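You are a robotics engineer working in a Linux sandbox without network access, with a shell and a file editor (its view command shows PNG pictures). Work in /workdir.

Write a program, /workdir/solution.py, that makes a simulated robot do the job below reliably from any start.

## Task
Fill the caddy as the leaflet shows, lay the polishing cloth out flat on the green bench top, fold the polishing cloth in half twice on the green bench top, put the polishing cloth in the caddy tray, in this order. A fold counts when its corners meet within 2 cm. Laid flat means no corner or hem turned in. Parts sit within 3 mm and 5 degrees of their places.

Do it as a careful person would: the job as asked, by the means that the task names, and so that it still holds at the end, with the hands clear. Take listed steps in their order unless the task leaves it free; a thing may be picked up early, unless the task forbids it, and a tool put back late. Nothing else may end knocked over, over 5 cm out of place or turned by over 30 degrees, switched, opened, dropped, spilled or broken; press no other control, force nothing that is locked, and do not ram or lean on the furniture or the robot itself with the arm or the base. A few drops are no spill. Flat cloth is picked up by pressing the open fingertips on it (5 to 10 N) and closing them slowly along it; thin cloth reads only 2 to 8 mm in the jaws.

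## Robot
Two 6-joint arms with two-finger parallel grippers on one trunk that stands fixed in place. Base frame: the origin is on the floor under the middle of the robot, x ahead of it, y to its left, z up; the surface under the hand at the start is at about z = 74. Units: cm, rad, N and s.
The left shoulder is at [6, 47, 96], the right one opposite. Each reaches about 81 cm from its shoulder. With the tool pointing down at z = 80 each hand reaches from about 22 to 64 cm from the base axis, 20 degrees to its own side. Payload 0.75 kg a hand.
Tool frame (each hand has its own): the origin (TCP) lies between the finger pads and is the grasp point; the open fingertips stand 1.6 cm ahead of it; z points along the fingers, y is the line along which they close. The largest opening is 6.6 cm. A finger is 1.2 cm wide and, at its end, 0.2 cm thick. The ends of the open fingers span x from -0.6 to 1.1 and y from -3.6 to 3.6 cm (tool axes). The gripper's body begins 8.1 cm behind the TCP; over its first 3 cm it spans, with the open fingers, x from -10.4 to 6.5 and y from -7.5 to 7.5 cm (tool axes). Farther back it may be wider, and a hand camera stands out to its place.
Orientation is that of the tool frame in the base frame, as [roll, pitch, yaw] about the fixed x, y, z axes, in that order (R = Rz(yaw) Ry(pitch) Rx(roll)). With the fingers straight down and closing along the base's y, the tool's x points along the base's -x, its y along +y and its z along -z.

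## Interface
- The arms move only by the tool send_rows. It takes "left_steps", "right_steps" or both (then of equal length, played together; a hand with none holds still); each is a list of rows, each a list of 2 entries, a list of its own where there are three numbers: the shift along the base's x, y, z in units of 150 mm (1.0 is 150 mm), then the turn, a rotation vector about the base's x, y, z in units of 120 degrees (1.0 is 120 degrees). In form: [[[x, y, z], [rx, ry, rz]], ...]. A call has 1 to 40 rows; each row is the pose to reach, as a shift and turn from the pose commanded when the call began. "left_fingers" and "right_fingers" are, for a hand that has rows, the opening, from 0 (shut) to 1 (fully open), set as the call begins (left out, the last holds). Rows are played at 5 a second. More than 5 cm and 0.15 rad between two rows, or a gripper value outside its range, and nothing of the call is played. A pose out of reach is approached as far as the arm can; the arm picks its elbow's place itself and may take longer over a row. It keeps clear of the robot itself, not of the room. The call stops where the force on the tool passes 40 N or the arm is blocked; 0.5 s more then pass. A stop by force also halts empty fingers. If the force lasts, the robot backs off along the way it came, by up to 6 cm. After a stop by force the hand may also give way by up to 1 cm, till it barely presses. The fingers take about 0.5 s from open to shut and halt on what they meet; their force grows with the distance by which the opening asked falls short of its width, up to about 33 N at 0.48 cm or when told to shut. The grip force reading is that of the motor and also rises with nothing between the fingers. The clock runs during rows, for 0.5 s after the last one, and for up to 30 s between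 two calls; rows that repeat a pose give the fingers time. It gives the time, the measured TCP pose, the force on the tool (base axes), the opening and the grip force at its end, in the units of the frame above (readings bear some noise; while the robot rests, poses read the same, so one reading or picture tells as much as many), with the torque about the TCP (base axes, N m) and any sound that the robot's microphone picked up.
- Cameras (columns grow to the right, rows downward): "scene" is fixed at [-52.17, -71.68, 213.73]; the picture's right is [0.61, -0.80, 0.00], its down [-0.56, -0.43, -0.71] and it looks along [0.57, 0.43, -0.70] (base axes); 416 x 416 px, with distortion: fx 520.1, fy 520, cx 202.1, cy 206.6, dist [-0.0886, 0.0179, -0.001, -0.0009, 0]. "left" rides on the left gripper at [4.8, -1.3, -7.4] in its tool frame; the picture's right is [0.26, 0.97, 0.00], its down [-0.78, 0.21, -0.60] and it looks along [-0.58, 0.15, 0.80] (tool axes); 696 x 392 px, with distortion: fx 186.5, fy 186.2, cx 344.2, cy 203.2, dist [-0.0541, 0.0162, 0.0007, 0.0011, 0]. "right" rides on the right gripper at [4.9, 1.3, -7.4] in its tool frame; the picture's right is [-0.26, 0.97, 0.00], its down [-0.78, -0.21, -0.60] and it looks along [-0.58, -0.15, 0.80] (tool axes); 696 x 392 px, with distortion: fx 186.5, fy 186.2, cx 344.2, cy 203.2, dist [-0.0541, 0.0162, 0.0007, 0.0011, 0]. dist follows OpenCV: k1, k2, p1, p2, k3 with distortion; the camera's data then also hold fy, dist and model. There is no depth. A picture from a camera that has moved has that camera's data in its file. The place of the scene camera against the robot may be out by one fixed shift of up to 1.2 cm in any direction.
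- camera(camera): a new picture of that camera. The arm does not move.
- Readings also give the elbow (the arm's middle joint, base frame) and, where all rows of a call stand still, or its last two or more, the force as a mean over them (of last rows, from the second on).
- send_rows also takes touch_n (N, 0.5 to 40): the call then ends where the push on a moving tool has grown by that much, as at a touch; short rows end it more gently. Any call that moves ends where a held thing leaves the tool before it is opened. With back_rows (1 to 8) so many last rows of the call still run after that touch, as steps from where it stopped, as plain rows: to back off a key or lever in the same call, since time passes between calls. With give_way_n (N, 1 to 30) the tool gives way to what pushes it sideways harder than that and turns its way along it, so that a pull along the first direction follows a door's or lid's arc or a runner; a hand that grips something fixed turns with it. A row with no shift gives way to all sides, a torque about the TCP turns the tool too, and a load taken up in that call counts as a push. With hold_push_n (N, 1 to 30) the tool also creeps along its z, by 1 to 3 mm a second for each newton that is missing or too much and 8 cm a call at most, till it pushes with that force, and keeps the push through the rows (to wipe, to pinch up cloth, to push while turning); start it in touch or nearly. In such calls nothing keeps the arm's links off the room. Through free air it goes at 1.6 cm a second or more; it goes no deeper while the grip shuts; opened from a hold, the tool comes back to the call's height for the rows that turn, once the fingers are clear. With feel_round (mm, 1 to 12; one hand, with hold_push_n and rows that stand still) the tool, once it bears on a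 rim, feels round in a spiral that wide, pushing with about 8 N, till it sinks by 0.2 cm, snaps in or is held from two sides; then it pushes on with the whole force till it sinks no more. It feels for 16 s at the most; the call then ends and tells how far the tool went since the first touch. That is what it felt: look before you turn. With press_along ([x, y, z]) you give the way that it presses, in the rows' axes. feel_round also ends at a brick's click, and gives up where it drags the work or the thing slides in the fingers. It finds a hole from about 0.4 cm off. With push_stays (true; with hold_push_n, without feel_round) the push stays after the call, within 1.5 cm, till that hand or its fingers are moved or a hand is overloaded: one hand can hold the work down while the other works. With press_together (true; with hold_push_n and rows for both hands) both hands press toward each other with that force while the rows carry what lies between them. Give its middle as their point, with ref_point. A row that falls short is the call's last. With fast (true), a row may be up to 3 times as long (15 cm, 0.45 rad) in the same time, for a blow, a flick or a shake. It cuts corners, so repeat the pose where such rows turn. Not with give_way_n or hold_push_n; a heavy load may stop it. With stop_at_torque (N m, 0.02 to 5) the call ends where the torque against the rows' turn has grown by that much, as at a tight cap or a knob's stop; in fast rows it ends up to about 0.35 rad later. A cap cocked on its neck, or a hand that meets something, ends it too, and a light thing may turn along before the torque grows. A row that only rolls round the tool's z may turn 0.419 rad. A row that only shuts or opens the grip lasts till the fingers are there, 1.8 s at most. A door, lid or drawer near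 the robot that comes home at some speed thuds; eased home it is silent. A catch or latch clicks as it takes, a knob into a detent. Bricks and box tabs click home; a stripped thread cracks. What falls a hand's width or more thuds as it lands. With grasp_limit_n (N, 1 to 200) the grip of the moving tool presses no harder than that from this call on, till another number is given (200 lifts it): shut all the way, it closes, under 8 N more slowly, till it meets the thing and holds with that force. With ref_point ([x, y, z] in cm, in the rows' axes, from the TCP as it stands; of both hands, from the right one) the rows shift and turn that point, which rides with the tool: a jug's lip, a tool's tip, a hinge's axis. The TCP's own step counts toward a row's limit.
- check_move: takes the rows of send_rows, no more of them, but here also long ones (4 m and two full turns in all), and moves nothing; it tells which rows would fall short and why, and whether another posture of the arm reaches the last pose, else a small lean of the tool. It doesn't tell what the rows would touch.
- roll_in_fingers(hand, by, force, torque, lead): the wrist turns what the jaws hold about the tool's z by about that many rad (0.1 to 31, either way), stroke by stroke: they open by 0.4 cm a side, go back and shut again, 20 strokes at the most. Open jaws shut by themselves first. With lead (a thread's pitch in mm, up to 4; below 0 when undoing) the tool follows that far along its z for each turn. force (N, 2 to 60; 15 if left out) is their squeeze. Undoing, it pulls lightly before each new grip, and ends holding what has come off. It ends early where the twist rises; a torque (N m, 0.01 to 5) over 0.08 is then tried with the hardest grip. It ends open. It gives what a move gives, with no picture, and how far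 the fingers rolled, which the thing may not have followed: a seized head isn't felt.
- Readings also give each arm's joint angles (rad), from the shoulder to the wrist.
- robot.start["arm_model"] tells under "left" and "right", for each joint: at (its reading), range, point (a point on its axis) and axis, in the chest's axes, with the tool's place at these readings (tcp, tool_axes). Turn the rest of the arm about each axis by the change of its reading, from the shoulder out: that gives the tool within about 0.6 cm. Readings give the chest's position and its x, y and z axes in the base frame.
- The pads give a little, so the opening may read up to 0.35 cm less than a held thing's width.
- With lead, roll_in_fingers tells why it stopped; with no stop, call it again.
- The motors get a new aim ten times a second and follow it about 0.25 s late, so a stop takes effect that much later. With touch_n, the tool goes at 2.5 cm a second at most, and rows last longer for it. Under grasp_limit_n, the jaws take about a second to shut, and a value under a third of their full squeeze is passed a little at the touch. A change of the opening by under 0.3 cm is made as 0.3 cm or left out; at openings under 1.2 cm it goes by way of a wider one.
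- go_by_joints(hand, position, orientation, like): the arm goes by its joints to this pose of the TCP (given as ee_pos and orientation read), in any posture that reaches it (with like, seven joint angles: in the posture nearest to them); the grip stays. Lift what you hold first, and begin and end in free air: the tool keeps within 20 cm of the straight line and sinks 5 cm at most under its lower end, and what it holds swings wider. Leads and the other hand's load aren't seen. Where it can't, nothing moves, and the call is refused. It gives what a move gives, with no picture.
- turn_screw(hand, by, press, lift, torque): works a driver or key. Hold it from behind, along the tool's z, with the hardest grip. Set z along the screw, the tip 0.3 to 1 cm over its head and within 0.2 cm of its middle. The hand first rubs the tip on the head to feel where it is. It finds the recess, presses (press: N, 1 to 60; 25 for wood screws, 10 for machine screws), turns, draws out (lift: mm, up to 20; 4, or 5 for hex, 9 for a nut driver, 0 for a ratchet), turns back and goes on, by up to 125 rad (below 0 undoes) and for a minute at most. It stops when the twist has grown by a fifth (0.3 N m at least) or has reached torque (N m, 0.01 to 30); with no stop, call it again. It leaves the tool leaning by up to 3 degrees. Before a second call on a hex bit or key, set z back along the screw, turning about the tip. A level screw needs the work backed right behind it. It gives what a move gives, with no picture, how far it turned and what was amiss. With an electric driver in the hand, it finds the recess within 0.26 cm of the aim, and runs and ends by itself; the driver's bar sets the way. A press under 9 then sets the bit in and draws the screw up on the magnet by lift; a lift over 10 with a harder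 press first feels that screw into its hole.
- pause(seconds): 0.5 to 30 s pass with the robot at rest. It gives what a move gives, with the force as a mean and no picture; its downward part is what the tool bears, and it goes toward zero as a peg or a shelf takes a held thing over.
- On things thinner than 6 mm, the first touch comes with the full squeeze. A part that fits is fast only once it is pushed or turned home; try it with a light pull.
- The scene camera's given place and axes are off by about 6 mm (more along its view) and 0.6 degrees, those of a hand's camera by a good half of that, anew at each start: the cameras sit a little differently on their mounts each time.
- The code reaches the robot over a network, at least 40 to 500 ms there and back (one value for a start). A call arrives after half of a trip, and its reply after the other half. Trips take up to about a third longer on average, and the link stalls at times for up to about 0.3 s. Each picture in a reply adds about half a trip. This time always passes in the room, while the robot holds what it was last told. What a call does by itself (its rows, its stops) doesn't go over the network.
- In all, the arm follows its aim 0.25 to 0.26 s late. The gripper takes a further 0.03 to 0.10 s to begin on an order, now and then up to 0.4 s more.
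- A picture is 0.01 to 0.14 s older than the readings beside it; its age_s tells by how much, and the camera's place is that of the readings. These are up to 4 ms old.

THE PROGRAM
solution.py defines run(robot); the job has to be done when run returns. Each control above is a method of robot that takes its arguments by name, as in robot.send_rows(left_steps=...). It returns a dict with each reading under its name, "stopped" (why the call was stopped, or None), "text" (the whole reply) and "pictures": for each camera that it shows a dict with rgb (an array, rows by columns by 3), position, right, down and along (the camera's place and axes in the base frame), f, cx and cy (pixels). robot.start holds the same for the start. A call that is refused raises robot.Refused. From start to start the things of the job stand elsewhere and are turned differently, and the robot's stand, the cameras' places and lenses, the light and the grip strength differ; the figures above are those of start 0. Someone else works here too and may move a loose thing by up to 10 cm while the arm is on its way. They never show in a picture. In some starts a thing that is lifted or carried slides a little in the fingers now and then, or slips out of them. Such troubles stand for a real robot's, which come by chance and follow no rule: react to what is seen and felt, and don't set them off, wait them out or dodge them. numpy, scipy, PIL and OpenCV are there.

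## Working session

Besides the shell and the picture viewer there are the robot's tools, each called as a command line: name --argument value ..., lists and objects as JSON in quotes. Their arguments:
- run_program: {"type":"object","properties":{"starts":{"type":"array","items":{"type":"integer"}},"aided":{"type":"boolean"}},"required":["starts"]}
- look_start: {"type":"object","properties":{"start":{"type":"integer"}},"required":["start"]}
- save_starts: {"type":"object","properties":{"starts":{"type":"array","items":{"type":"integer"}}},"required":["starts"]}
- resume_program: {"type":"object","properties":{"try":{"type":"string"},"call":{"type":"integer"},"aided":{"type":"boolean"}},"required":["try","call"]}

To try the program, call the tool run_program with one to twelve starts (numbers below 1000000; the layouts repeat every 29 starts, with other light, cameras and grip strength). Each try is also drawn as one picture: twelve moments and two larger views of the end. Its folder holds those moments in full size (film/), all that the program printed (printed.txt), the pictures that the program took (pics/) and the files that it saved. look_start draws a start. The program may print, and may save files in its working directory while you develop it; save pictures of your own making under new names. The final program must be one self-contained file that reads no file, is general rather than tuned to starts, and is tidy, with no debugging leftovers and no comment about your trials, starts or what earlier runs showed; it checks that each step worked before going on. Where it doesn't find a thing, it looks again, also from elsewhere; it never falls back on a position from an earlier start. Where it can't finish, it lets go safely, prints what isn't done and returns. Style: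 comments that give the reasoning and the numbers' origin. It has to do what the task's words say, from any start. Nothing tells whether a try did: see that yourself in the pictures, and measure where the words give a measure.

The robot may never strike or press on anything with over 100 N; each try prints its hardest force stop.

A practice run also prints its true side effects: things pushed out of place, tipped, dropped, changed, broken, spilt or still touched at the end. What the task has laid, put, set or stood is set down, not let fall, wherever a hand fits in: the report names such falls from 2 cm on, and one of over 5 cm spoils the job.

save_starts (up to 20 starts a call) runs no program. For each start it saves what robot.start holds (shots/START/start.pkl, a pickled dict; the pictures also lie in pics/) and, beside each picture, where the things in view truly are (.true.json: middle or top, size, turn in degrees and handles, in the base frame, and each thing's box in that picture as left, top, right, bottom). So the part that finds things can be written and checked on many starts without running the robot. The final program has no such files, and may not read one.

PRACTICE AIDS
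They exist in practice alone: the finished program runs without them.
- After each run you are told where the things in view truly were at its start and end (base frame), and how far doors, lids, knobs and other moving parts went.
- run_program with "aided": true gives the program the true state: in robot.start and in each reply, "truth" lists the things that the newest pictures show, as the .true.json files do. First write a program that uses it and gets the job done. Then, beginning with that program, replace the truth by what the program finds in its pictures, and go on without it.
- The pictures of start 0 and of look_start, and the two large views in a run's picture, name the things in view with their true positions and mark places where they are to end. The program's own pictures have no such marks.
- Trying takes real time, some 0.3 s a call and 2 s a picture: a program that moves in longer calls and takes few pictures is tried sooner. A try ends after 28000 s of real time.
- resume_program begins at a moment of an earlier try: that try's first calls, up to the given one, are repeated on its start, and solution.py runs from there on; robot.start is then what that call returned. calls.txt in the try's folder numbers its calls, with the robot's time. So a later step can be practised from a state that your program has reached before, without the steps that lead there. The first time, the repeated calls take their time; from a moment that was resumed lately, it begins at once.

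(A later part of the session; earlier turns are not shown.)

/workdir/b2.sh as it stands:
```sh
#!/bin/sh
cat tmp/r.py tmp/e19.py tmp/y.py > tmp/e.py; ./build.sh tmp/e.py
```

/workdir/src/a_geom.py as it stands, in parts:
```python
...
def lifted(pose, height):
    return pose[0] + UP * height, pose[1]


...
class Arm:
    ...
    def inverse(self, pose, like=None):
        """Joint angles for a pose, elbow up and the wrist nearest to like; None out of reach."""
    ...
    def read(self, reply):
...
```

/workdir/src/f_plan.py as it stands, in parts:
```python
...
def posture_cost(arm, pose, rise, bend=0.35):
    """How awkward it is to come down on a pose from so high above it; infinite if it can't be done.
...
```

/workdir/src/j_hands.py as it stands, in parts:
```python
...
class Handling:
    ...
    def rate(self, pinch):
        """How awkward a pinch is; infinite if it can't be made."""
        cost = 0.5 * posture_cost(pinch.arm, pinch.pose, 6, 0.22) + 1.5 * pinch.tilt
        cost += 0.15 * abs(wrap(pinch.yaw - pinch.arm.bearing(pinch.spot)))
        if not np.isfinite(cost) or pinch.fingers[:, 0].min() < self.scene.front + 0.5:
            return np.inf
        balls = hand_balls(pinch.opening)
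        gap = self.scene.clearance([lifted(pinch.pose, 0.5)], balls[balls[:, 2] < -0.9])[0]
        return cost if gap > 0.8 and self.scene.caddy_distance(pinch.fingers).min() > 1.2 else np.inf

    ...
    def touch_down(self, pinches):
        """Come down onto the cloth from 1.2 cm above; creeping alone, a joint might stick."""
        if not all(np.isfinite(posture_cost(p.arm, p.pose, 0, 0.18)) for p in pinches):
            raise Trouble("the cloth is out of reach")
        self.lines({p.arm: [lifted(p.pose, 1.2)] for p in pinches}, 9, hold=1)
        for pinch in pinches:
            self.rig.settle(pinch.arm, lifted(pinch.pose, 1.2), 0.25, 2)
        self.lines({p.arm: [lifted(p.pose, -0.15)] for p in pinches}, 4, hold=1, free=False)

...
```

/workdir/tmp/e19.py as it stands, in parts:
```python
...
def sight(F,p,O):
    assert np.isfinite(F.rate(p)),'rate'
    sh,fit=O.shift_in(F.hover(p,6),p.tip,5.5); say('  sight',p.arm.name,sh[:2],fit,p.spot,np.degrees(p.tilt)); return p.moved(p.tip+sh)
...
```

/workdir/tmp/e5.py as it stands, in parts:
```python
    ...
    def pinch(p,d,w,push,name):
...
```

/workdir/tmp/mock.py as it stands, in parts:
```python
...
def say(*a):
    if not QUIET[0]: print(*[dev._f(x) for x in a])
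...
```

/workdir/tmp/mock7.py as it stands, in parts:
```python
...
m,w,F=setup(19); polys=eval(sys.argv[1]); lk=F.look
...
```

```bash
cd /workdir; cat src/a_geom.py; cat src/dbg.py; cat tmp/mock7.py
```

```text
import re
from itertools import product

import cv2
import numpy as np
from scipy.ndimage import gaussian_filter, gaussian_filter1d
from scipy.optimize import least_squares
from scipy.spatial.transform import Rotation

# Lengths are in cm and angles in rad unless a name or a comment says degrees.

BENCH_Z = 74.0                        # the bench top, from the robot's description
UP = np.array([0.0, 0.0, 1.0])


class Trouble(Exception):
    """A step that could not be done, with the reason."""


# ---------------------------------------------------------------- geometry

def rot_x(a):
    c, s = np.cos(a), np.sin(a)
    return np.array([[1, 0, 0], [0, c, -s], [0, s, c]])


def rot_y(a):
    c, s = np.cos(a), np.sin(a)
    return np.array([[c, 0, s], [0, 1, 0], [-s, 0, c]])


def rot_z(a):
    c, s = np.cos(a), np.sin(a)
    return np.array([[c, -s, 0], [s, c, 0], [0, 0, 1]])


def rot_of(vector):
    return cv2.Rodrigues(np.asarray(vector, float))[0]


def vector_of(rot):
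    return Rotation.from_matrix(rot).as_rotvec()


def wrap(a, period=2 * np.pi):
    return (a + period / 2) % period - period / 2


def norm(v):
    return np.linalg.norm(v, axis=-1)


def unit(v):
    v = np.asarray(v, float)
    return v / (norm(v)[..., None] + 1e-12)


def heading(v):
    return np.arctan2(v[1], v[0])


def flat(angle):
    """The level unit vector with this heading."""
    return np.array([np.cos(angle), np.sin(angle), 0.0])


def at_height(p, z):
    return np.array([p[0], p[1], z], float)


def turn_onto(a, b):
    """The least rotation that takes the unit vector a to b."""
    return rot_of(unit(np.cross(a, b)) * np.arctan2(norm(np.cross(a, b)), a @ b))


def frame_of(axis):
    """A rotation that takes the upward direction to the axis and keeps y level."""
    return rot_z(heading(axis)) @ rot_y(np.arccos(np.clip(axis[2], -1, 1)))


def tool(yaw, tilt=0.0, roll=0.0):
    """Fingers down, raised by tilt toward the heading yaw, then rolled about themselves.

    Without roll the jaws close level and across that heading, and the camera is behind them.
    """
    return rot_z(yaw) @ rot_y(-tilt) @ np.diag([-1.0, 1.0, -1.0]) @ rot_z(roll)


def aimed(target, distance, yaw, tilt, roll=0.0):
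    """The tool pose that points at the target, which the camera then sees clear of the fingers."""
    rot = tool(yaw, np.radians(tilt), np.radians(roll))
    return np.asarray(target, float) - rot[:, 2] * distance, rot


def lifted(pose, height):
    return pose[0] + UP * height, pose[1]


def blend(a, b, t):
    """The pose (position, rotation) a share t of the way from a to b."""
    return a[0] + (b[0] - a[0]) * t, rot_of(vector_of(b[1] @ a[1].T) * t) @ a[1]


def short_rows(first, rows):
    """Rows of one pose for each hand, cut to the 5 cm and 0.15 rad that a row may be long."""
    out = []
    for before, row in zip([first, *rows], rows):
        count = 1 + max(int(max(norm(b[0] - a[0]) / 4.9, norm(vector_of(b[1] @ a[1].T)) / 0.147))
                        for a, b in zip(before, row))
        out += [[blend(a, b, (k + 1) / count) for a, b in zip(before, row)] for k in range(count)]
    return out


def given_pose(picture):
    """A camera's position and axes (right, down, along) as its picture gives them."""
    axes = np.array([picture["right"], picture["down"], picture["along"]], float).T
    return np.array(picture["position"], float), Rotation.from_matrix(axes).as_matrix()


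def eased(count):
    """Shares of a way for count rows: slow at both ends, so the soft joints don't overshoot."""
    speed = np.minimum(1.0, np.minimum(np.arange(1, count + 1) / 2, np.arange(count, 0, -1) / 3))
    return np.cumsum(speed) / speed.sum()


# ---------------------------------------------------------------- arms

# Link lengths as robot.start["arm_model"] gives them.
UPPER_ARM = np.array([5.955, 0.0, 30.0])
FOREARM, WRIST_TO_TCP = 30.0, 20.0
LINK_TO_TOOL = np.array([[0.0, 0.0, 1.0], [0.0, 1.0, 0.0], [-1.0, 0.0, 0.0]])
TIP = 1.6                             # the fingertips stand this far ahead of the TCP
MAX_OPENING = 6.6
# Half the width of each joint's friction band: how far the command must lead before it moves.
FRICTION = np.radians([0.11, 0.9, 0.43, 0.15, 0.15, 0.12])


class Arm:
    """One arm: its kinematics, its state and the corrections found for its readings."""

    def __init__(self, name, start):
        self.name = name
        self.side = 1.0 if name == "left" else -1.0
        model = start["arm_model"][name]
        self.shoulder = np.array(start["chest position"]) + model["point"][1]
        self.limits = np.delete(np.array(model["range"]), 2, axis=0)    # the third is a dummy
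        self.offsets = np.zeros(6)    # true joint angles less the read ones
        self.mount = np.zeros(6)      # shift and turn of the camera on its mount (tool axes)
        self.friction = FRICTION.copy()
        self.lead = np.zeros(6)       # the side of its friction band on which each joint rests
        self.read(start)
        self.command = self.forward(self.q)
        self.goal = self.pose
        (p, rot), (eye, axes) = self.pose, given_pose(start["pictures"][name])
        self.eye = (rot.T @ (eye - p), rot.T @ axes)      # the camera's given place on the tool

    def links(self, q):
        """Elbow, wrist, TCP and the tool's rotation at the joint angles q."""
        turn = -self.side
        rot = rot_z(turn * q[0]) @ rot_y(q[1])
        elbow = self.shoulder + rot @ UPPER_ARM
        rot = rot @ rot_y(q[2] - np.pi / 2)
        wrist = elbow + rot[:, 0] * FOREARM
        rot = rot @ rot_x(turn * q[3]) @ rot_y(q[4]) @ rot_x(turn * q[5])
        return elbow, wrist, wrist + rot[:, 0] * WRIST_TO_TCP, rot @ LINK_TO_TOOL

    def forward(self, q):
        return self.links(q)[2:]

    def camera(self, q):
        """The true pose of the hand's camera at the joint readings q."""
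        p, rot = self.forward(q + self.offsets)
        return p + rot @ (self.eye[0] + self.mount[:3]), rot @ rot_of(self.mount[3:]) @ self.eye[1]

    def inverse(self, pose, like=None):
        """Joint angles for a pose, elbow up and the wrist nearest to like; None out of reach."""
        turn = -self.side
        w = pose[0] - pose[1][:, 2] * WRIST_TO_TCP - self.shoulder
        out, upper = np.hypot(w[0], w[1]), norm(UPPER_ARM)
        cosine = (upper ** 2 + w @ w - FOREARM ** 2) / (2 * upper * norm(w))
        if abs(cosine) > 1:
            return None
        rise = np.arctan2(w[2], out) + np.arccos(cosine)
        fore = np.arctan2(w[2] - upper * np.sin(rise), out - upper * np.cos(rise))
        q1 = np.pi / 2 - np.arctan2(UPPER_ARM[0], UPPER_ARM[2]) - rise
        m = (rot_z(heading(w)) @ rot_y(-fore)).T @ pose[1] @ LINK_TO_TOOL.T
        q = np.array([turn * heading(w), q1, np.pi / 2 - fore - q1,
                      turn * np.arctan2(m[1, 0], -m[2, 0]), np.arccos(np.clip(m[0, 0], -1, 1)),
                      turn * np.arctan2(m[0, 1], m[0, 2])])
        flipped = np.r_[q[:3], wrap(q[3] + np.pi), -q[4], wrap(q[5] + np.pi)]
        if like is None:              # the forearm rolled as little as possible
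            return q if abs(q[3]) <= np.pi / 2 else flipped
        return min((q, flipped), key=lambda c: np.abs(c - like).sum())

    def within_limits(self, q):
        """Whether joint angles keep 1 cm from the stretched arm, and a margin to the limits."""
        return q[2] > 0.55 and np.all(q > self.limits[:, 0] + 0.1) and np.all(q < self.limits[:, 1] - 0.1)

    def reaches(self, pose, like=None):
        q = self.inverse(pose, like)
        return q is not None and self.within_limits(q)

    def read(self, reply):
        value = lambda key: reply[self.name + "_" + key]
        self.q = np.delete(np.array(value("joint angles")), 2)
        # The pose is read more finely than the angles are, so the angles are refined from it.
        fine = self.inverse((np.array(value("ee_pos")),
                             Rotation.from_euler("xyz", value("orientation")).as_matrix()), self.q)
        if fine is not None and np.abs(fine - self.q).max() < 0.006:
            self.q = fine
        self.width = value("gripper_width")
        self.grip = value("grip_force")
        self.force = np.array(value("force"))

    @property
    def angles(self):
        return self.q + self.offsets

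    @property
    def pose(self):
        """Where the tool truly is, as far as the calibration knows."""
        return self.forward(self.angles)

    def bearing(self, point):
        return heading(point - self.shoulder)

    def line(self, *poses, speed=15.0):
        """Joint angles, one set a row, for straight moves through the poses at speed cm/s."""
        poses = [self.goal, *poses]
        spans = [max(norm(b[0] - a[0]) / (speed / 5), norm(vector_of(b[1] @ a[1].T)) / 0.11, 1e-6)
                 for a, b in zip(poses, poses[1:])]
        ends = np.r_[0, np.cumsum(spans)]
        path = []
        for t in eased(int(np.ceil(ends[-1] + 1.5)) if ends[-1] > 0.3 else 1) * ends[-1]:
            i = min(np.searchsorted(ends, t, "right"), len(spans)) - 1
            path.append(blend(poses[i], poses[i + 1], (t - ends[i]) / spans[i]))
        return self.follow(path)

    def follow(self, poses):
        path, q = [], self.angles
        for pose in poses:
            q = self.inverse(pose, q)
            if q is None:
                raise Trouble(f"the {self.name} hand can't reach {np.round(pose[0])}")
            path.append(q)
        return path

    def swing(self, *poses, speed=18.0):
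        """Like line, but straight in the joints: safe through the wrist's singular posture."""
        qs = [self.angles] + [self.inverse(pose) for pose in poses]
        if any(q is None for q in qs):
            raise Trouble(f"the {self.name} hand can't reach {np.round(poses[-1][0])}")
        dense = np.vstack([np.linspace(a, b, 20)[:-1] for a, b in zip(qs, qs[1:])] + [qs[-1]])
        way = [self.forward(q) for q in dense]
        ends = np.r_[0, np.cumsum([max(norm(b[0] - a[0]) / (speed / 5), np.abs(dq).max() / 0.2,
                                       norm(vector_of(b[1] @ a[1].T)) / 0.11, 1e-6)
                                   for a, b, dq in zip(way, way[1:], np.diff(dense, axis=0))])]
        shares = eased(int(np.ceil(ends[-1] + 1.5))) * ends[-1]
        return list(np.array([np.interp(shares, ends, column) for column in dense.T]).T)

    def commands(self, path):
        """The poses to command for a path: each joint is led by its friction band."""
        out, before = [], self.angles
        for q in path:
            moving = np.abs(q - before) > 4e-4
            self.lead = np.where(moving, np.sign(q - before), self.lead)
            before = np.where(moving, q, before)
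            out.append(self.forward(q - self.offsets + self.friction * self.lead))
        return out

    def resync(self):
        """Take the command to be what it must be if the arm rests freely where it is read."""
        self.command = self.forward(self.q + self.friction * self.lead)


class Rig:
    """The robot's calls, in true poses."""

    def __init__(self, robot):
        self.robot = robot
        self.left, self.right = Arm("left", robot.start), Arm("right", robot.start)
        self.arms = (self.left, self.right)

    def update(self, reply):
        for arm in self.arms:
            arm.read(reply)

    def play(self, paths, opening=None, hold=0, free=True, **options):
        """Play {arm: path} together and return why the robot stopped, or None.

        opening is {arm: cm}; hold repeats the last row; free=False says that the hand may
        lean on something, so that where it rests tells nothing about its command.
        """
        count, columns = max(len(path) for path in paths.values()), []
        for arm, path in paths.items():
            path = np.array([arm.angles, *path])
            shares = np.linspace(0, len(path) - 1, count + 1)[1:]
            path = np.array([np.interp(shares, np.arange(len(path)), c) for c in path.T]).T
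            columns.append(arm.commands(path))
            arm.goal = arm.forward(path[-1])
        rows = list(zip(*columns))
        rows += rows[-1:] * hold
        for arm, cm in (opening or {}).items():
            options[arm.name + "_fingers"] = float(np.clip(cm / MAX_OPENING, 0, 1))
        stopped, shortfalls = None, 0
        while rows and not stopped:
            rows = short_rows([arm.command for arm in paths], rows)
            for arm, chunk in zip(paths, zip(*rows[:40])):
                (p0, rot0), arm.command = arm.command, chunk[-1]
                options[arm.name + "_steps"] = [
                    [((p - p0) / 15).tolist(), (vector_of(rot @ rot0.T) / np.radians(120)).tolist()]
                    for p, rot in chunk]
            reply = self.robot.send_rows(**options)
            self.update(reply)
            # Near the straight wrist a row may fall short, which ends its call; the way is taken
            # up from there.
            stopped, short = reply["stopped"], re.search(r"out of reach.*?row (\d+)", reply["text"])
            rows = rows[int(short[1]) if short else 40:]
            if short:
                say("  short", self.robot.n, reply["text"][short.end():].split("\n")[0], [a.q for a in paths])
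                shortfalls += 1
                stopped = stopped or ("out of reach" if shortfalls > 3 or not rows else None)
                for arm in paths:
                    arm.resync()
        for arm in paths:
            if free or stopped:
                arm.resync()
            if stopped:
                arm.goal = arm.pose
        return stopped

    def look(self, arm=None):
        """A new picture from an arm's camera, or from the scene camera."""
        name = arm.name if arm else "scene"
        return View(self.robot.camera(camera=name)["pictures"][name], arm)

    def move(self, arm, *poses, speed=15.0, opening=None, **options):
        return self.play({arm: arm.line(*poses, speed=speed)},
                         None if opening is None else {arm: opening}, **options)

    def swing(self, arm, *poses, speed=18.0, opening=None, **options):
        return self.play({arm: arm.swing(*poses, speed=speed)},
                         None if opening is None else {arm: opening}, **options)

    def jaws(self, arm, opening, rows=3, **options):
        """Open or shut the jaws with the command left as it is."""
        reply = self.robot.send_rows(**{
            arm.name + "_steps": [[[0, 0, 0], [0, 0, 0]]] * rows,
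            arm.name + "_fingers": float(np.clip(opening / MAX_OPENING, 0, 1))}, **options)
        self.update(reply)

    def settle(self, arm, pose, tolerance=0.1, tries=4):
        """Correct the last millimetres, in free air, till the tool is at the pose."""
        for _ in range(tries):
            now = arm.pose
            if norm(now[0] - pose[0]) + 8 * norm(vector_of(now[1] @ pose[1].T)) < tolerance:
                break
            before, aim, lead = arm.angles, arm.follow([pose])[0], arm.lead
            aim = np.where(np.abs(aim - before) > 0.001, aim, before)
            if self.play({arm: [aim]}, hold=1):
                break
            # A joint that turned round and went too far has less friction than was thought.
            over = (arm.angles - aim) * arm.lead * (arm.lead == -lead)
            arm.friction = np.clip(arm.friction - 0.3 * over, 0.2 * FRICTION, 1.4 * FRICTION)
            arm.resync()
        arm.goal = pose

    def shut(self, arm):
        """Shut the jaws and wait till they have come to rest."""
        self.jaws(arm, 0)
        for _ in range(8):
            before = arm.width
            self.jaws(arm, 0, rows=2)
            if before - arm.width < 0.03 and arm.grip > 6:
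                break
import pickle, time
RANGE=[[-3.05433,3.05433],[-1.81514,1.22173],[0,0],[0.03491,3.10669],[-3.05433,3.05433],[-1.8326,2.19911],[-3.05433,3.05433]]
MODEL={'left':{'point':[0,[6,47,0]],'range':RANGE},'right':{'point':[0,[6,-47,0]],'range':RANGE}}
class Spy:
    """development only: logs every call"""
    def __init__(s,robot): s._r=robot; s.start=dict(robot.start); s.start.setdefault('arm_model',MODEL); s.start.setdefault('chest position',[0,0,96]); s.Refused=robot.Refused; s.log=[]; s.last=robot.start; s.t=0; s.n=0
    def __getattr__(s,name):
        f=getattr(s._r,name)
        def call(**k):
            r=f(**k); s.last=r; s.t=r.get('time_s',s.t)
            d={a:b for a,b in r.items() if a!='pictures'}; d.update(call=name,args=k,n=len(s.log)+1)
            if name=='camera': d['pic']={a:b for a,b in r['pictures'][k['camera']].items() if a!='rgb'}
            s.log.append(d); s.n=len(s.log); return r
        return call
    def truth(s,name):
        for d in s.log[::-1]+[s.start]:
            for t in d.get('truth') or []:
                if name in t['name']: return t
    def save(s): pickle.dump(s.log,open('log.pkl','wb'))
LOG=open('log.txt','w')
def _f(x): return np.round(x,2).tolist() if isinstance(x,(np.ndarray,float,np.floating)) else [_f(y) for y in x] if isinstance(x,(list,tuple)) else x
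def say(*a):
    print(*[_f(x) for x in a],file=LOG,flush=True)
def run(robot):
    spy=Spy(robot)
    try: main(spy)
    except Exception:
        import traceback; say(traceback.format_exc()); print('EXC',traceback.format_exc()[-200:])
    finally: spy.save()
KEY=dict(oil='oil',wax='wax',lube='lubricant',gloss='gloss',string='cleaner')
def true_of(f,b):
    """estimated middle less the true one, both in the caddy's frame"""
    r=f.rig.robot; t=r.truth(KEY[b.name]); c=r.truth('care caddy')
    if not t or not c: return ''
    o,R=caddy_pose(f.scene.caddy); true=(np.array(t['centre'])-[*c['centre'][:2],74])@rot_z(np.radians(c['yaw']+90))
    return f"err {np.round((b.at(b.height/2)-o)@R-true,2).tolist()} tilt {t['tilt']}/{np.degrees(np.arccos(b.axis[2])):.1f}"

class Abort(Exception): pass
NTROUBLE=[0,3]
def abort_check():
    NTROUBLE[0]+=1
    if NTROUBLE[0]>=NTROUBLE[1]: raise Abort('too many troubles')
def true_corners(f):
    r=f.rig.robot; t=r.truth('polishing'); c=r.truth('care caddy')
    if not t or not c: return None,None
    if 'frame' not in r.__dict__: r.frame=(f.scene.caddy.copy(),np.array([*c['centre'][:2],74]),rot_z(np.radians(c['yaw']+90)))
    return in_caddy(r.frame[0],(np.array(t['own_corners'])-r.frame[1])@r.frame[2]),t
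def true_cloth(f):
    C,t=true_corners(f)
    return '' if C is None else f"T{(C-[0,0,74]).round(1).tolist()} open {t['lies_open']} top {t['top_z']}".replace(', ',',')
def true_tip(f,p):
    C,t=true_corners(f)
    if C is None: return ''
    i=norm((C-p)[:,:2]).argmin(); return f"c{i} {(p-C[i])[:2].round(1).tolist()}"
def dump(f,O,tag):
    """top view of a survey"""
    half,sc=25,6; m=np.array([45,f.edge-17]); n=2*half*sc; a=half-np.arange(n)/sc
    cells=grid(m[0]+a,m[1]+a,74.1); im=np.zeros((n,n,3),np.float32)
    for v in O.views[::-1]:
        u=v.project(cells); k=sample(v.free,u)>.99; im[k]=sample(v.rgb,u)[k]
    px=lambda p:(int((m[1]+half-p[1])*sc),int((m[0]+half-p[0])*sc))
    for p,h in zip(O.points[::3],O.hidden[::3]): cv2.circle(im,px(p),0,(255,0,0) if h else (0,0,255))
    for d,t,i,_ in O.corners()[:5]: cv2.putText(im,f'{d:.1f}',px(t-1.5*i),0,.4,(0,0,0))
    C=true_corners(f)[0]
    for k,c in enumerate([] if C is None else C): cv2.circle(im,px(c),3+k,(255,0,255) if c[2]<74.4 else (255,255,255))
    cv2.putText(im,f'{START} {f.rig.robot.n} {tag}',(2,12),0,.45,(255,255,255))
    cv2.imwrite(f'top_{f.rig.robot.n:04d}.png',np.clip(im,0,255).astype(np.uint8)[...,::-1])
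import os
START=int(os.getcwd().split('start')[-1].split('_')[0]) if 'start' in os.getcwd() else 0
def true_near(f,arm):
    C,t=true_corners(f)
    if C is None: return ''
    p,R=arm.pose; i=norm(C-p).argmin(); return f"c{i} in tool {((C[i]-p)@R).round(1).tolist()}"
from mock import *
import mock,dev
QUIET[0]='-v' not in sys.argv
for f in('r','e19','y'): exec(open(f'/workdir/tmp/{f}.py').read(),dev.__dict__)
m,w,F=setup(19); polys=eval(sys.argv[1]); lk=F.look
def look(tag):
    m.poly=rect(*polys.pop(0)) if polys else m.poly; print('--',tag,round(m.t)); return lk(tag)
F.look=look
_say=dev.say
def say2(*a):
    if a[0]=='dragged': m.poly=rect(32,47.5,-.2,-15.6)
    _say(*[x for x in a if not str(x).startswith('T[')])
dev.say=say2
dev.experiment(w,F)
```

```bash
cd /workdir; cat src/i_cloth.py; sed -n 1,60p src/f_plan.py; cat src/g_work.py
```

```text
# ---------------------------------------------------------------- seeing the cloth

SIDE = 31.5                           # of the square cloth, as measured in the pictures
CELL = 0.2                            # of the maps of the bench


def yellow(view):
    """How much each pixel looks like the cloth; overexposed, it is paler and greener."""
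    bright = ramp(view.val, 220, 250)
    return view.hue_near(45 + 4 * bright, 11 + 4 * bright) * ramp(view.sat + 0.15 * bright, 0.4, 0.6)


def crossing(a, u, b, v):
    """Where two level lines meet, each given as a point and a direction."""
    return a + u * np.cross(b - a, v)[2] / (np.cross(u, v)[2] + 1e-9)


class Outline:
    """The cloth's outline on the bench, from one or more views."""

    def __init__(self, views, scene, z=BENCH_Z + 0.1):
        xs, ys = np.arange(12, 90, CELL), scene.caddy[1] + np.arange(-90, 15, CELL)
        cells = grid(xs, ys, z)
        cloth, seen = np.ones(cells.shape[:2], np.float32), np.zeros(cells.shape[:2], bool)
        for view in views:
            colour, free = cv2.split(sample(np.dstack([yellow(view), view.free]).astype(np.float32),
                                            view.project(cells, spread=3.0)))
            # What stands up from the bench hides some of it, but never the same part in all views.
            cloth = np.where(free > 0.99, np.minimum(cloth, colour), cloth)
            seen |= free > 0.99
        seen &= scene.caddy_distance(cells) > 0.3
        mask = cv2.morphologyEx(((cloth > 0.5) & seen).astype(np.uint8), cv2.MORPH_CLOSE, np.ones((3, 3)))
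        contours = cv2.findContours(mask, cv2.RETR_EXTERNAL, cv2.CHAIN_APPROX_NONE)[0]
        contour = max(contours, key=cv2.contourArea, default=np.zeros((1, 1, 2), np.int32))
        mask = cv2.drawContours(0 * mask, [contour], 0, 1, -1)
        self.area, self.middle, self.origin = mask.sum() * CELL ** 2, cells[mask > 0].mean(0), cells[0, 0]
        inside, outside = (cv2.distanceTransform(m, cv2.DIST_L2, cv2.DIST_MASK_PRECISE) for m in (mask, 1 - mask))
        self.depths = (inside - outside + 0.5 - mask) * CELL
        rows, columns = contour[:, 0, 1], contour[:, 0, 0]
        hidden = cv2.dilate((~seen).astype(np.uint8), np.ones((5, 5)))[rows, columns]
        # Points 0.25 cm apart, counterclockwise as seen from above.
        points = gaussian_filter1d(cells[rows, columns], 1.0, axis=0, mode="wrap")
        way = np.r_[0, np.cumsum(norm(np.diff(points, axis=0)))]
        steps = np.arange(0, way[-1] + 0.01, 0.25)
        self.points = np.array([np.interp(steps, way, column) for column in points.T]).T
        self.hidden = np.interp(steps, way, hidden) > 0

    def depth(self, points):
        """How far the points lie inside the outline; negative outside."""
        return sample(self.depths + 50, (points - self.origin)[..., 1::-1] / CELL) - 50

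    def inward(self, i):
        return np.cross(UP, self.line(i - 8, i + 9)[1])

    def line(self, first, last):
        """A point and the direction of the line through a run of the outline, and its crookedness."""
        run = np.take(self.points, np.arange(first, last), axis=0, mode="wrap")
        _, spread, axes = np.linalg.svd(run - run.mean(0), full_matrices=False)
        return run.mean(0), axes[0] * np.sign(axes[0] @ (run[-1] - run[0])), spread[1] / np.sqrt(len(run))

    def corners(self):
        """The outline's tips as (doubt, tip, inward direction, index), the likest to a corner first."""
        before, after = (unit(np.roll(self.points, k, 0) - self.points) for k in (10, -10))
        sharp = (before * after).sum(1) - 2 * (np.cross(after, before)[:, 2] < 0)
        found = []
        while sharp.max() > -0.7:
            i = sharp.argmax()
            sharp[np.arange(i - 10, i + 11) % len(sharp)] = -2
            if np.take(self.hidden, np.arange(i - 6, i + 7), mode="wrap").any():
                continue
            doubt = 0
            for length in (24, 12):   # a true corner has straight edges at a right angle
                (a, u, bend_a), (b, v, bend_b) = self.line(i - length, i - 1), self.line(i + 2, i + length + 1)
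                doubt += abs(np.arcsin(np.clip(u @ v, -1, 1))) + 3 * (bend_a + bend_b)
            tip = crossing(a, u, b, v)
            found.append((doubt, tip if norm(tip - self.points[i]) < 1 else self.points[i], unit(v - u), i))
        return sorted(found, key=lambda corner: corner[0])

    def longest_edge(self, outward):
        """A point on the longest straight edge that faces about outward, and its counterclockwise direction."""
        hull = cv2.convexHull(self.points[:, :2].astype(np.float32))
        ends = cv2.approxPolyDP(hull, 0.7, True)[:, 0]
        ends = np.c_[ends, self.points[:len(ends), 2]]
        edges = np.roll(ends, -1, 0) - ends
        i = (norm(edges) * np.maximum(np.cross(unit(edges), UP) @ outward - 0.6, 0) ** 0.25).argmax()
        return ends[i], unit(edges[i])

    def quadrangle(self):
        """Near left, near right, far right and far left corner, and the outline's worst gap to them."""
        box = cv2.boxPoints(cv2.minAreaRect(self.points[:, :2].astype(np.float32)))
        box = np.c_[box, self.points[:4, 2]]
        box = box[np.argsort([wrap(heading(p - box.mean(0)) - np.radians(270)) for p in box])]
        lines = []
        for a, b in zip(box, np.roll(box, -1, 0)):
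            first, last = (norm(self.points - (a + (b - a) * share)).argmin() for share in (0.12, 0.88))
            lines.append(self.line(first, first + max((last - first) % len(self.points), 3))[:2])
        corners = np.array([crossing(*lines[i - 1], *lines[i]) for i in range(4)])
        return corners, np.abs(self.depth(np.linspace(corners, np.roll(corners, -1, 0), 40))).max()

    def shift_in(self, view, near, radius, guess=np.zeros(3)):
        """How far a new view shows the outline round a point to have shifted, and how well it fits.

        Shifts within 4 cm of the guess are tried. The fit is 1 if all that is seen agrees.
        """
        steps = CELL * np.arange(-20 - int(radius / CELL), 21 + int(radius / CELL))
        cells = grid(near[0] + steps, near[1] + steps, self.origin[2])
        colour, free = cv2.split(sample(np.dstack([yellow(view), view.free]).astype(np.float32),
                                        view.project(cells + guess, spread=3.0)))
        depth, seen = self.depth(cells[20:-20, 20:-20]), np.float32(free > 0.99)
        pattern = np.float32(np.sign(depth) * (np.abs(depth) < 1.5) * (norm(cells[20:-20, 20:-20] - near) < radius))
        agree = cv2.matchTemplate((2 * colour - 1) * seen, pattern, cv2.TM_CCORR)
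        fit = agree / np.maximum(cv2.matchTemplate(seen, np.abs(pattern), cv2.TM_CCORR), 0.4 * np.abs(pattern).sum() + 1)
        shifts = grid(CELL * np.arange(-20, 21), CELL * np.arange(-20, 21), 0.0)
        best = np.unravel_index((fit - 0.01 * norm(shifts)).argmax(), fit.shape)
        return guess + shifts[best], fit[best]


class Hanging:
    """The cloth hanging from a point, as views from several sides show it."""

    def __init__(self, views, top):
        steps = np.arange(-14, 14.1, 0.4)
        self.heights = np.arange(BENCH_Z + 6, top[2] - 8, 0.4)
        self.cells = np.stack(np.meshgrid(top[0] + steps, top[1] + steps, self.heights, indexing="ij"), -1)
        self.gaps = 0                 # how far each cell lies outside the views' outlines, in sum
        for view in views:
            pixels = view.project(self.cells)
            labels = cv2.connectedComponents(np.uint8(yellow(view) * view.free > 0.5))[1]
            plumb = sample(np.float32(labels), pixels[25:46:2, 25:46:2].round())
            counts = np.bincount(plumb.astype(int).ravel(), minlength=2)[1:]
            if counts.max() < 200:
                raise Trouble("the hanging cloth was not seen")
            outside = ~np.isin(labels, 1 + np.flatnonzero(counts > 0.2 * counts.max()))
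            distance = sample(cv2.distanceTransform(np.uint8(outside), cv2.DIST_L2, 5) - 500, pixels) + 500
            self.gaps = self.gaps + distance * norm((top - view.pose[0])[:2]) / view.focal[0]
        # The cloth sways between the views, so a cell need not lie inside all outlines.
        self.tip = self.cells.reshape(-1, 3)[(self.cells[..., 2] + 0.8 * self.gaps).argmin()]
        self.length = top[2] - self.tip[2]

    def section(self, height, radius=np.inf):
        """The cells that the cloth may fill at this height over its tip, within a radius of it."""
        level = np.abs(self.heights - self.tip[2] - height).argmin()
        cells = self.cells[:, :, level]
        gaps = np.where(norm((cells - self.tip)[..., :2]) < radius, self.gaps[:, :, level], np.inf)
        return cells[gaps < gaps.min() + 0.2]


# ---------------------------------------------------------------- planning a bottle's move

YAWS = np.radians(np.arange(0, 360, 15))
HOLE_DEPTH = CADDY_TOP - CADDY_FLOOR


def gripping(base, frame, yaw, grip):
    """The tool pose that holds a bottle, from the side yaw round the bottle's axis.

    A grip is how far along the axis the bottle is held, the fingers' tilt against the axis,
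    and how far the TCP stays short of the axis.
    """
    along, tilt, shy = grip
    rot = frame @ tool(yaw, tilt)
    return base + frame[:, 2] * along - rot[:, 2] * shy, rot


def grip_of(held):
    """The grip for a bottle's base and axis in tool axes."""
    base, axis = held
    tilt = np.arctan2(-axis[0], -axis[2])
    along = -base[0] / axis[0] if abs(axis[0]) > 0.25 else -base @ axis
    return along, tilt, base[2] + along * axis[2]


def posture_cost(arm, pose, rise, bend=0.35):
    """How awkward it is to come down on a pose from so high above it; infinite if it can't be done.

    The wrist must stay bent, as straightened it is singular and the arm can't follow a line.
    """
    cost = 0.0
    for at in (pose, lifted(pose, rise)):
        q = arm.inverse(at)
        if q is None or q[4] < bend or not arm.within_limits(q) or abs(q[5]) > 2.7:
            return np.inf
        cost = max(cost, 2 * max(0.7 - q[4], 0) + 2 * max(0.75 - q[2], 0) + 0.1 * abs(q[3]) + 0.05 * abs(q[5]))
    return cost


class Planner:
    """Chooses how to take a bottle and where to put it.

    Only a nearly end-on grip lets the camera watch the base go into its hole. A bottle that
    can't be taken so is first stood up in a free place, or, failing that, laid down there.
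    """

    def __init__(self, arm, scene):
        self.arm, self.scene = arm, scene

    def rate(self, bottle, poses, rises):
        """For each tool pose at the bottle: its cost, and the opening to come or leave with."""
        costs = np.array([posture_cost(self.arm, pose, rise) for pose, rise in zip(poses, rises)])
        usable = np.flatnonzero(np.isfinite(costs))
        rated, openings = np.full(len(poses), np.inf), np.zeros(len(poses))
        for play, extra in ((0.9, 0.0), (0.45, 0.5)) if len(usable) else ():
            balls = hand_balls(2 * (bottle.radius + play))
            down, near, above = (self.scene.clearance([lifted(poses[i], h) for i in usable], balls, bottle)
                                 for h in (0.0, 0.7, 3.0))


# ---------------------------------------------------------------- getting to know the workplace

# Views as the point looked at (from the caddy's middle), the distance, the heading (degrees off
# the bearing from the shoulder), the tilt and the roll. Those of the caddy differ in every joint,
# so that the calibration can tell the joints' errors apart.
CADDY_VIEWS = {
    "left": [((4, 0), 26, 0, 10, 0), ((4, 0), 22, 0, 28, 60), ((8, 0), 17, 0, 20, -70),
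             ((4, 0), 22, -69, 25, 0), ((4, 0), 22, 57, 25, 0)],
    "right": [((4, 0), 38, 0, 50, 0), ((4, 0), 34, -17, 48, 60), ((4, 0), 34, 11, 48, -60)]}
BOARD_VIEWS = [((16, 16), 24, 12, 18, 0), ((10, 22), 23, -63, 25, 0), ((-9, 22), 23, -78, 15, 0),
               ((-9, 22), 23, 90, 20, 0), ((8, 24), 23, 65, 25, 0)]
WIDER_VIEWS = [((14, 38), 24, 30, 22, 0), ((-4, 42), 24, 0, 15, 0), ((-4, 40), 24, -70, 22, 0),
               ((20, 4), 22, 20, 30, 0), ((14, -20), 28, 0, 42, 0), ((-6, -22), 26, 0, 35, 0),
               ((-12, 4), 22, 60, 15, 0)]
ABOVE_ALL = BENCH_Z + 17              # the TCP is clear of every bottle at this height


class Workplace:
    """The rig, and what its cameras have found out about the arms and the bench."""

    def __init__(self, robot):
        self.rig = Rig(robot)
        self.left, self.right = self.rig.arms
        self.scene = None

    def go(self, arm, pose, opening=None, load=None, speed=20.0):
        """Move through free air to the pose; load is the bottle in the hand."""
        balls = hand_balls(max(arm.width, opening or 0))
        if load:
            balls = np.vstack([balls, load.balls()])
        poses = self.scene.route(arm, pose, balls, load) if self.scene else [pose]
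        stopped = self.rig.swing(arm, *poses, opening=opening, speed=speed, hold=2)
        if stopped and norm(arm.pose[0] - pose[0]) > 1.5:
            raise Trouble(f"the {arm.name} hand was stopped on its way: {stopped}")

    def park(self, arm):
        """Bring a hand up and to its own side, out of the other's way."""
        self.go(arm, (arm.shoulder + [30, 8 * arm.side, 4], tool(0.25 * arm.side)))

    def views(self, arm, table):
        """The pictures from those of a table's views that the arm reaches, one at a time."""
        for (dx, dy), distance, turn, tilt, roll in table:
            target = at_height(self.scene.caddy[:2] + [dx, dy], BENCH_Z + 2)
            pose = aimed(target, distance, arm.bearing(target) + np.radians(turn), tilt, roll)
            if arm.reaches(pose):
                self.go(arm, pose, opening=0, speed=24)
                yield self.rig.look(arm)

    def find_caddy(self):
        """The caddy's rough place, from the first pictures and as many more as it takes."""
        pictures = self.rig.robot.start["pictures"]
        views = [View(pictures["scene"])] + [View(pictures[arm.name], arm) for arm in self.rig.arms]
        self.park(self.right)
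        for y, enough in ((None, 0.75), (22, 0.55), (5, 0.5), (45, 0.3)):
            if y:
                self.go(self.left, aimed([45, y, BENCH_Z], 30, self.left.bearing([45, y, 0]), 12), opening=0)
                views.append(self.rig.look(self.left))
            place, score = match_caddy(views)
            if score > enough:
                return place
        raise Trouble("the caddy was not found")

    def get_acquainted(self):
        """Find the caddy, calibrate both arms on it, then find the bottles."""
        self.scene = Scene(self.rig.arms, self.find_caddy())
        calibration = Calibration(self.rig.arms, self.scene.caddy)
        views = self.calibrate(self.left, calibration) + list(self.views(self.left, BOARD_VIEWS))
        self.park(self.left)
        self.calibrate(self.right, calibration)
        self.park(self.right)
        for view in views:
            view.refresh()
        self.find_bottles(views)

    def calibrate(self, arm, calibration):
        views, used = [], 0
        for view in self.views(arm, CADDY_VIEWS[arm.name] * 2):
            views.append(view)
            used += calibration.add(view)
            self.scene.caddy = calibration.place
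            if used == len(CADDY_VIEWS[arm.name]):
                break
        if used < 2:
            raise Trouble(f"the {arm.name} camera didn't make out the caddy")
        return views

    def caddy_in(self, view, reaches, spread):
        """The caddy's origin and rotation as this view shows them, and how many edge points fit."""
        (p, axes), _, count = register(view, self.scene.caddy, reaches, spread, self.scene.known())
        rot = view.pose[1] @ axes.T
        say("  count", count)
        return view.pose[0] - rot @ p, rot, count

    def look_again(self):
        """Find everything anew, after something has turned out not to be where it was."""
        scene = self.scene
        views = list(self.views(self.left, CADDY_VIEWS["left"][:1]))
        scene.caddy = match_caddy(views + [self.rig.look()])[0]
        views += self.views(self.left, CADDY_VIEWS["left"][1:])
        scene.caddy = match_caddy(views)[0]
        for bottle in scene.bottles:
            bottle.base = scene.hole(bottle) if bottle.seated else None
        poses = [self.caddy_in(view, (8, 5, 3, 2.5), (1.0, 0.03)) for view in views]
        places = [[*p[:2], heading(rot[:, 0])] for p, rot, count in poses if count >= 35]
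        if not places:
            raise Trouble("the caddy was not found again")
        scene.caddy = np.median(places, axis=0)
        self.find_bottles(views + list(self.views(self.left, BOARD_VIEWS)))

    def find_bottles(self, views):
        """Find the bottles in the views, with more views and farther afield if one is missing."""
        scene = self.scene
        scene.find_furniture(views)
        for bottle in scene.bottles:
            bottle.base, bottle.axis = scene.hole(bottle), UP
            bottle.seated = bottle.seated and bottle.sits_in_hole(views)
            bottle.base = bottle.base if bottle.seated else None
        for span, least in (((-16, 45), 0.5), ((-42, 60), 0.3)):
            # The white stick is the hardest to tell, so the others are ruled out first.
            missing = sorted((b for b in scene.bottles if b.base is None), key=lambda b: b.colour is None)
            if missing and least < 0.5:
                views = views + list(self.views(self.left, WIDER_VIEWS))
            for bottle in missing:
                if bottle.search(views, np.arange(20, 80, 0.9), scene.caddy[1] + np.arange(*span, 0.9)) < least:
                    bottle.base = None
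                else:
                    bottle.straighten()
```

```bash
cd /workdir; python3 - <<'E'
import re
s=open('src/f_plan.py').read()
s=s.replace('def posture_cost(arm, pose, rise, bend=0.35):','def posture_cost(arm, pose, rise, bend=0.35, roll=2.7):').replace('abs(q[5]) > 2.7:','abs(q[5]) > roll:')
open('src/f_plan.py','w').write(s)
s=open('src/j_hands.py').read()
s=s.replace('posture_cost(pinch.arm, pinch.pose, 6, 0.22)','posture_cost(pinch.arm, pinch.pose, 6, 0.22, 2.88)').replace('posture_cost(p.arm, p.pose, 0, 0.18)','posture_cost(p.arm, p.pose, 0, 0.18, 2.92)')
open('src/j_hands.py','w').write(s)
s=open('tmp/e19.py').read()
s=s.replace("    assert np.isfinite(F.rate(p)),'rate'","    say('  q',p.arm.inverse(p.pose),p.arm.inverse(lifted(p.pose,6)),p.fingers)\n    assert np.isfinite(F.rate(p)),'rate'")
open('tmp/e19.py','w').write(s)
E
./b2.sh; cd tmp; cat mock.py; python3 mock7.py "[(28.6,60,3.6,-27.8),(27.5,59,.8,-14.6),(31,47,0,-15.5)]" -v 2>&1 | tail -40
```

```text
import sys; sys.path.insert(0,'/workdir/tmp')
from dev import *
import warnings; warnings.simplefilter('ignore')
os.makedirs('/tmp/mock',exist_ok=True); os.chdir('/tmp/mock')
import dev
exec(open('/workdir/src/dbg.py').read(),dev.__dict__)
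from dev import *
QUIET=[False]
def say(*a):
    if not QUIET[0]: print(*[dev._f(x) for x in a])
dev.say=say
class Mock:
    Refused=RuntimeError
    def __init__(s):
        s.start=START0; s.arms={n:Arm(n,START0) for n in('left','right')}; s.t=0; s.poly=None; s.minq4=9; s.on=None; s.w={'left':6.6,'right':6.6}; s.scene=None; s.gap=99
    def reply(s):
        r=dict(stopped=None,text='',time_s=s.t,truth=[dict(name='care caddy',centre=[44.3,s.scene.caddy[1],75],yaw=-90),dict(name='polishing',own_corners=s.poly[:4].tolist(),lies_open=1,top_z=74)] if s.poly is not None else [])
        for n,a in s.arms.items():
            p,R=a.pose; r.update({n+'_ee_pos':p,n+'_orientation':Rotation.from_matrix(R).as_euler('xyz'),n+'_joint angles':np.insert(a.q,2,0),n+'_gripper_width':s.w[n],n+'_grip_force':20,n+'_force':[0,0,9]})
        return r
    def send_rows(s,**k):
        base={}; msgs={}
        for n,a in s.arms.items():
            if n+'_fingers' in k: s.w[n]=k[n+'_fingers']*6.6 or (.2 if a.pose[0][2]<79 or s.w[n]==.2 else 0)
            if n+'_steps' in k: base[n]=a.pose; rows=len(k[n+'_steps']); assert rows<=40
        def warn(key,v,*a):
            if key not in msgs or v<msgs[key][0]: msgs[key]=(round(v,1),*a)
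        for i in range(rows):
            for n,(p,R) in base.items():
                a=s.arms[n]; d,r=k[n+'_steps'][i]
                q=a.inverse((p+np.array(d)*15,rot_of(np.array(r)*D(120))@R),a.q)
                if q is None: warn('unreachable '+n,0,p+np.array(d)*15); continue
                if np.abs(q-a.q).max()>.45: warn('jump '+n,-np.abs(q-a.q).max(),a.q,q,a.pose[0])
                if (q<a.limits[:,0]+.03).any() or (q>a.limits[:,1]-.03).any(): warn('limit '+n,0,q)
                a.q=q
                if abs(q[4])<.15: warn('straight '+n,abs(q[4])*10,a.pose[0],q)
                if s.scene:
                    b=hand_balls(s.w[n]); g=s.scene.clearance([a.pose],b[b[:,2]<-3])[0]
                    if g<1: warn('gap '+n,g,a.pose[0])
            b=hand_balls(3); A=[x.pose[0]+b[:,:3]@x.pose[1].T for x in s.arms.values()]; g=(norm(A[0][:,None]-A[1])-b[:,3]-b[:,3:]).min()
            if g<2: warn('hands',g,a.pose[0])
        for key,v in msgs.items(): print('  MOCK',key,*v)
        s.t+=rows/5+.7; return s.reply()
    def camera(s,camera):
        pic=dict(START0['pictures'][camera])
        if camera!='scene':
            a=s.arms[camera]; a.width=s.w[camera]; v=View(pic,a); im=np.zeros((392,696,3),np.uint8); im[:]=(130,150,125)
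            u=v.project(np.linspace(s.poly,np.roll(s.poly,-1,0),30).transpose(1,0,2).reshape(-1,3),spread=30); u=u[u[:,0]>-9e3]
            if len(u): cv2.fillPoly(im,[(u*16).astype(np.int32)],(235,180,40),cv2.LINE_AA,4)
            pic['rgb']=im
        return dict(pictures={camera:pic})
def poly(*p): return np.c_[np.array(p,float),np.full(len(p),74.1)]
def rect(x0,x1,y0,y1): return poly((x0,y0),(x0,y1),(x1,y1),(x1,y0))
def setup(cy):
    m=Mock(); w=Workplace(Spy(m))
    for a in w.rig.arms: a.friction*=0
    w.scene=m.scene=Scene(w.rig.arms,np.array([44.3,cy,0])); w.scene.front=24.8; w.scene.leaflet=np.array([67,cy,0.])
    for b in w.scene.bottles: b.base,b.axis=w.scene.hole(b),UP
    w.park(w.right); return m,w,Folding(w)
def hooked(m,F,name,after):
    f=getattr(F,name)
    def g(*a,**k):
        r=f(*a,**k); after(*a); return r
    setattr(F,name,g)
if __name__=='__main__':
  for cy in map(int,sys.argv[1:]):
    print('=====',cy); m,w,F=setup(cy); e=F.edge
    def apex(ways):
        if list(ways)==[F.right] and m.w['left']==.2: m.poly=poly((34,e-25),(50,e-38),(57,e-30),(48,e-2))
    hooked(m,F,'release',apex)
    for P in (poly((47,cy-42),(40,cy-49),(38,cy-58),(50,cy-63),(56,cy-53),(53,cy-48)), poly((32,e-4),(37,e-19),(60,e-32),(64,e-29),(61,e-15),(46,e+.5)),poly((36,e-8),(41,e-23),(60,e-32),(65,e-29),(64,e-19),(50,e-3.5)),poly((28,e),(28,e-31),(59,e-31),(59,e-6),(52,e))):
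        m.poly=P; t=time.time(); O=F.look('x'); t1=time.time(); F.spread_more(O,0); print('cpu',t1-t,time.time()-t1)
    F.release=lambda *a:Handling.release(F,*a)
    m.poly=rect(27,58.5,e,e-31.5); O=F.look('f'); F.fold_once(O,O.quadrangle()[0])
    m.poly=rect(29.3,45,e,e-31.5); O=F.look('1'); C=O.quadrangle()[0]; F.fold_again(O,C,6); F.flip(O,C)
    for P in (rect(27.5,43.3,e,e-16),rect(29.3,45,e-2,e-18)):
        m.poly=P; O=F.look('2'); F.put_in_tray(O,O.quadrangle()[0]); print(m.t)
-- flat 4
LOOK flat 8 15.9 3 1.01 [31.45, 31.41, 31.47, 31.52] 0.3
  sighted right 10 [0.0, 0.0] [-0.2, 0.0] 0.0 [0.9800000190734863, 0.9700000286102295] [44.31, -26.4, 74.2] 0.0
  sighted left 12 [0.0, 0.0] [-0.2, 0.0] 0.2 [0.9700000286102295, 0.9300000071525574] [44.3, 2.27, 74.2] 8.02
   level [0.0, 0.0]
   level [0.0, 0.0]
  pressed [[[-0.0, 0.0, -0.15], np.int64(9)], [[0.0, 0.0, -0.15], np.int64(9)]]
  shut [[[-0.0, 0.0, -0.15], 0.2, 20], [[0.0, -0.0, -0.15], 0.2, 20]]
  up [0.2, 0.2] 35.4
  hang 41.7 [0.0, 0.0] 28.47
  laid
-- fold1 51
LOOK fold1 28 62.2 2 0.5 [31.59, 15.59, 31.55, 15.41] 0.33
  q [1.03, 0.49, 2.01, -0.12, 0.4, 2.43] [1.03, 0.34, 1.99, -0.09, 0.57, 2.39] [[31.17, -10.83, 74.2], [26.83, -12.02, 74.2]]
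Traceback (most recent call last):
  File "/workdir/tmp/mock7.py", line 14, in <module>
    dev.experiment(w,F)
    ~~~~~~~~~~~~~~^^^^^
  File "<string>", line 2, in experiment
  File "<string>", line 68, in flip2
  File "<string>", line 64, in sight
AssertionError: rate
```

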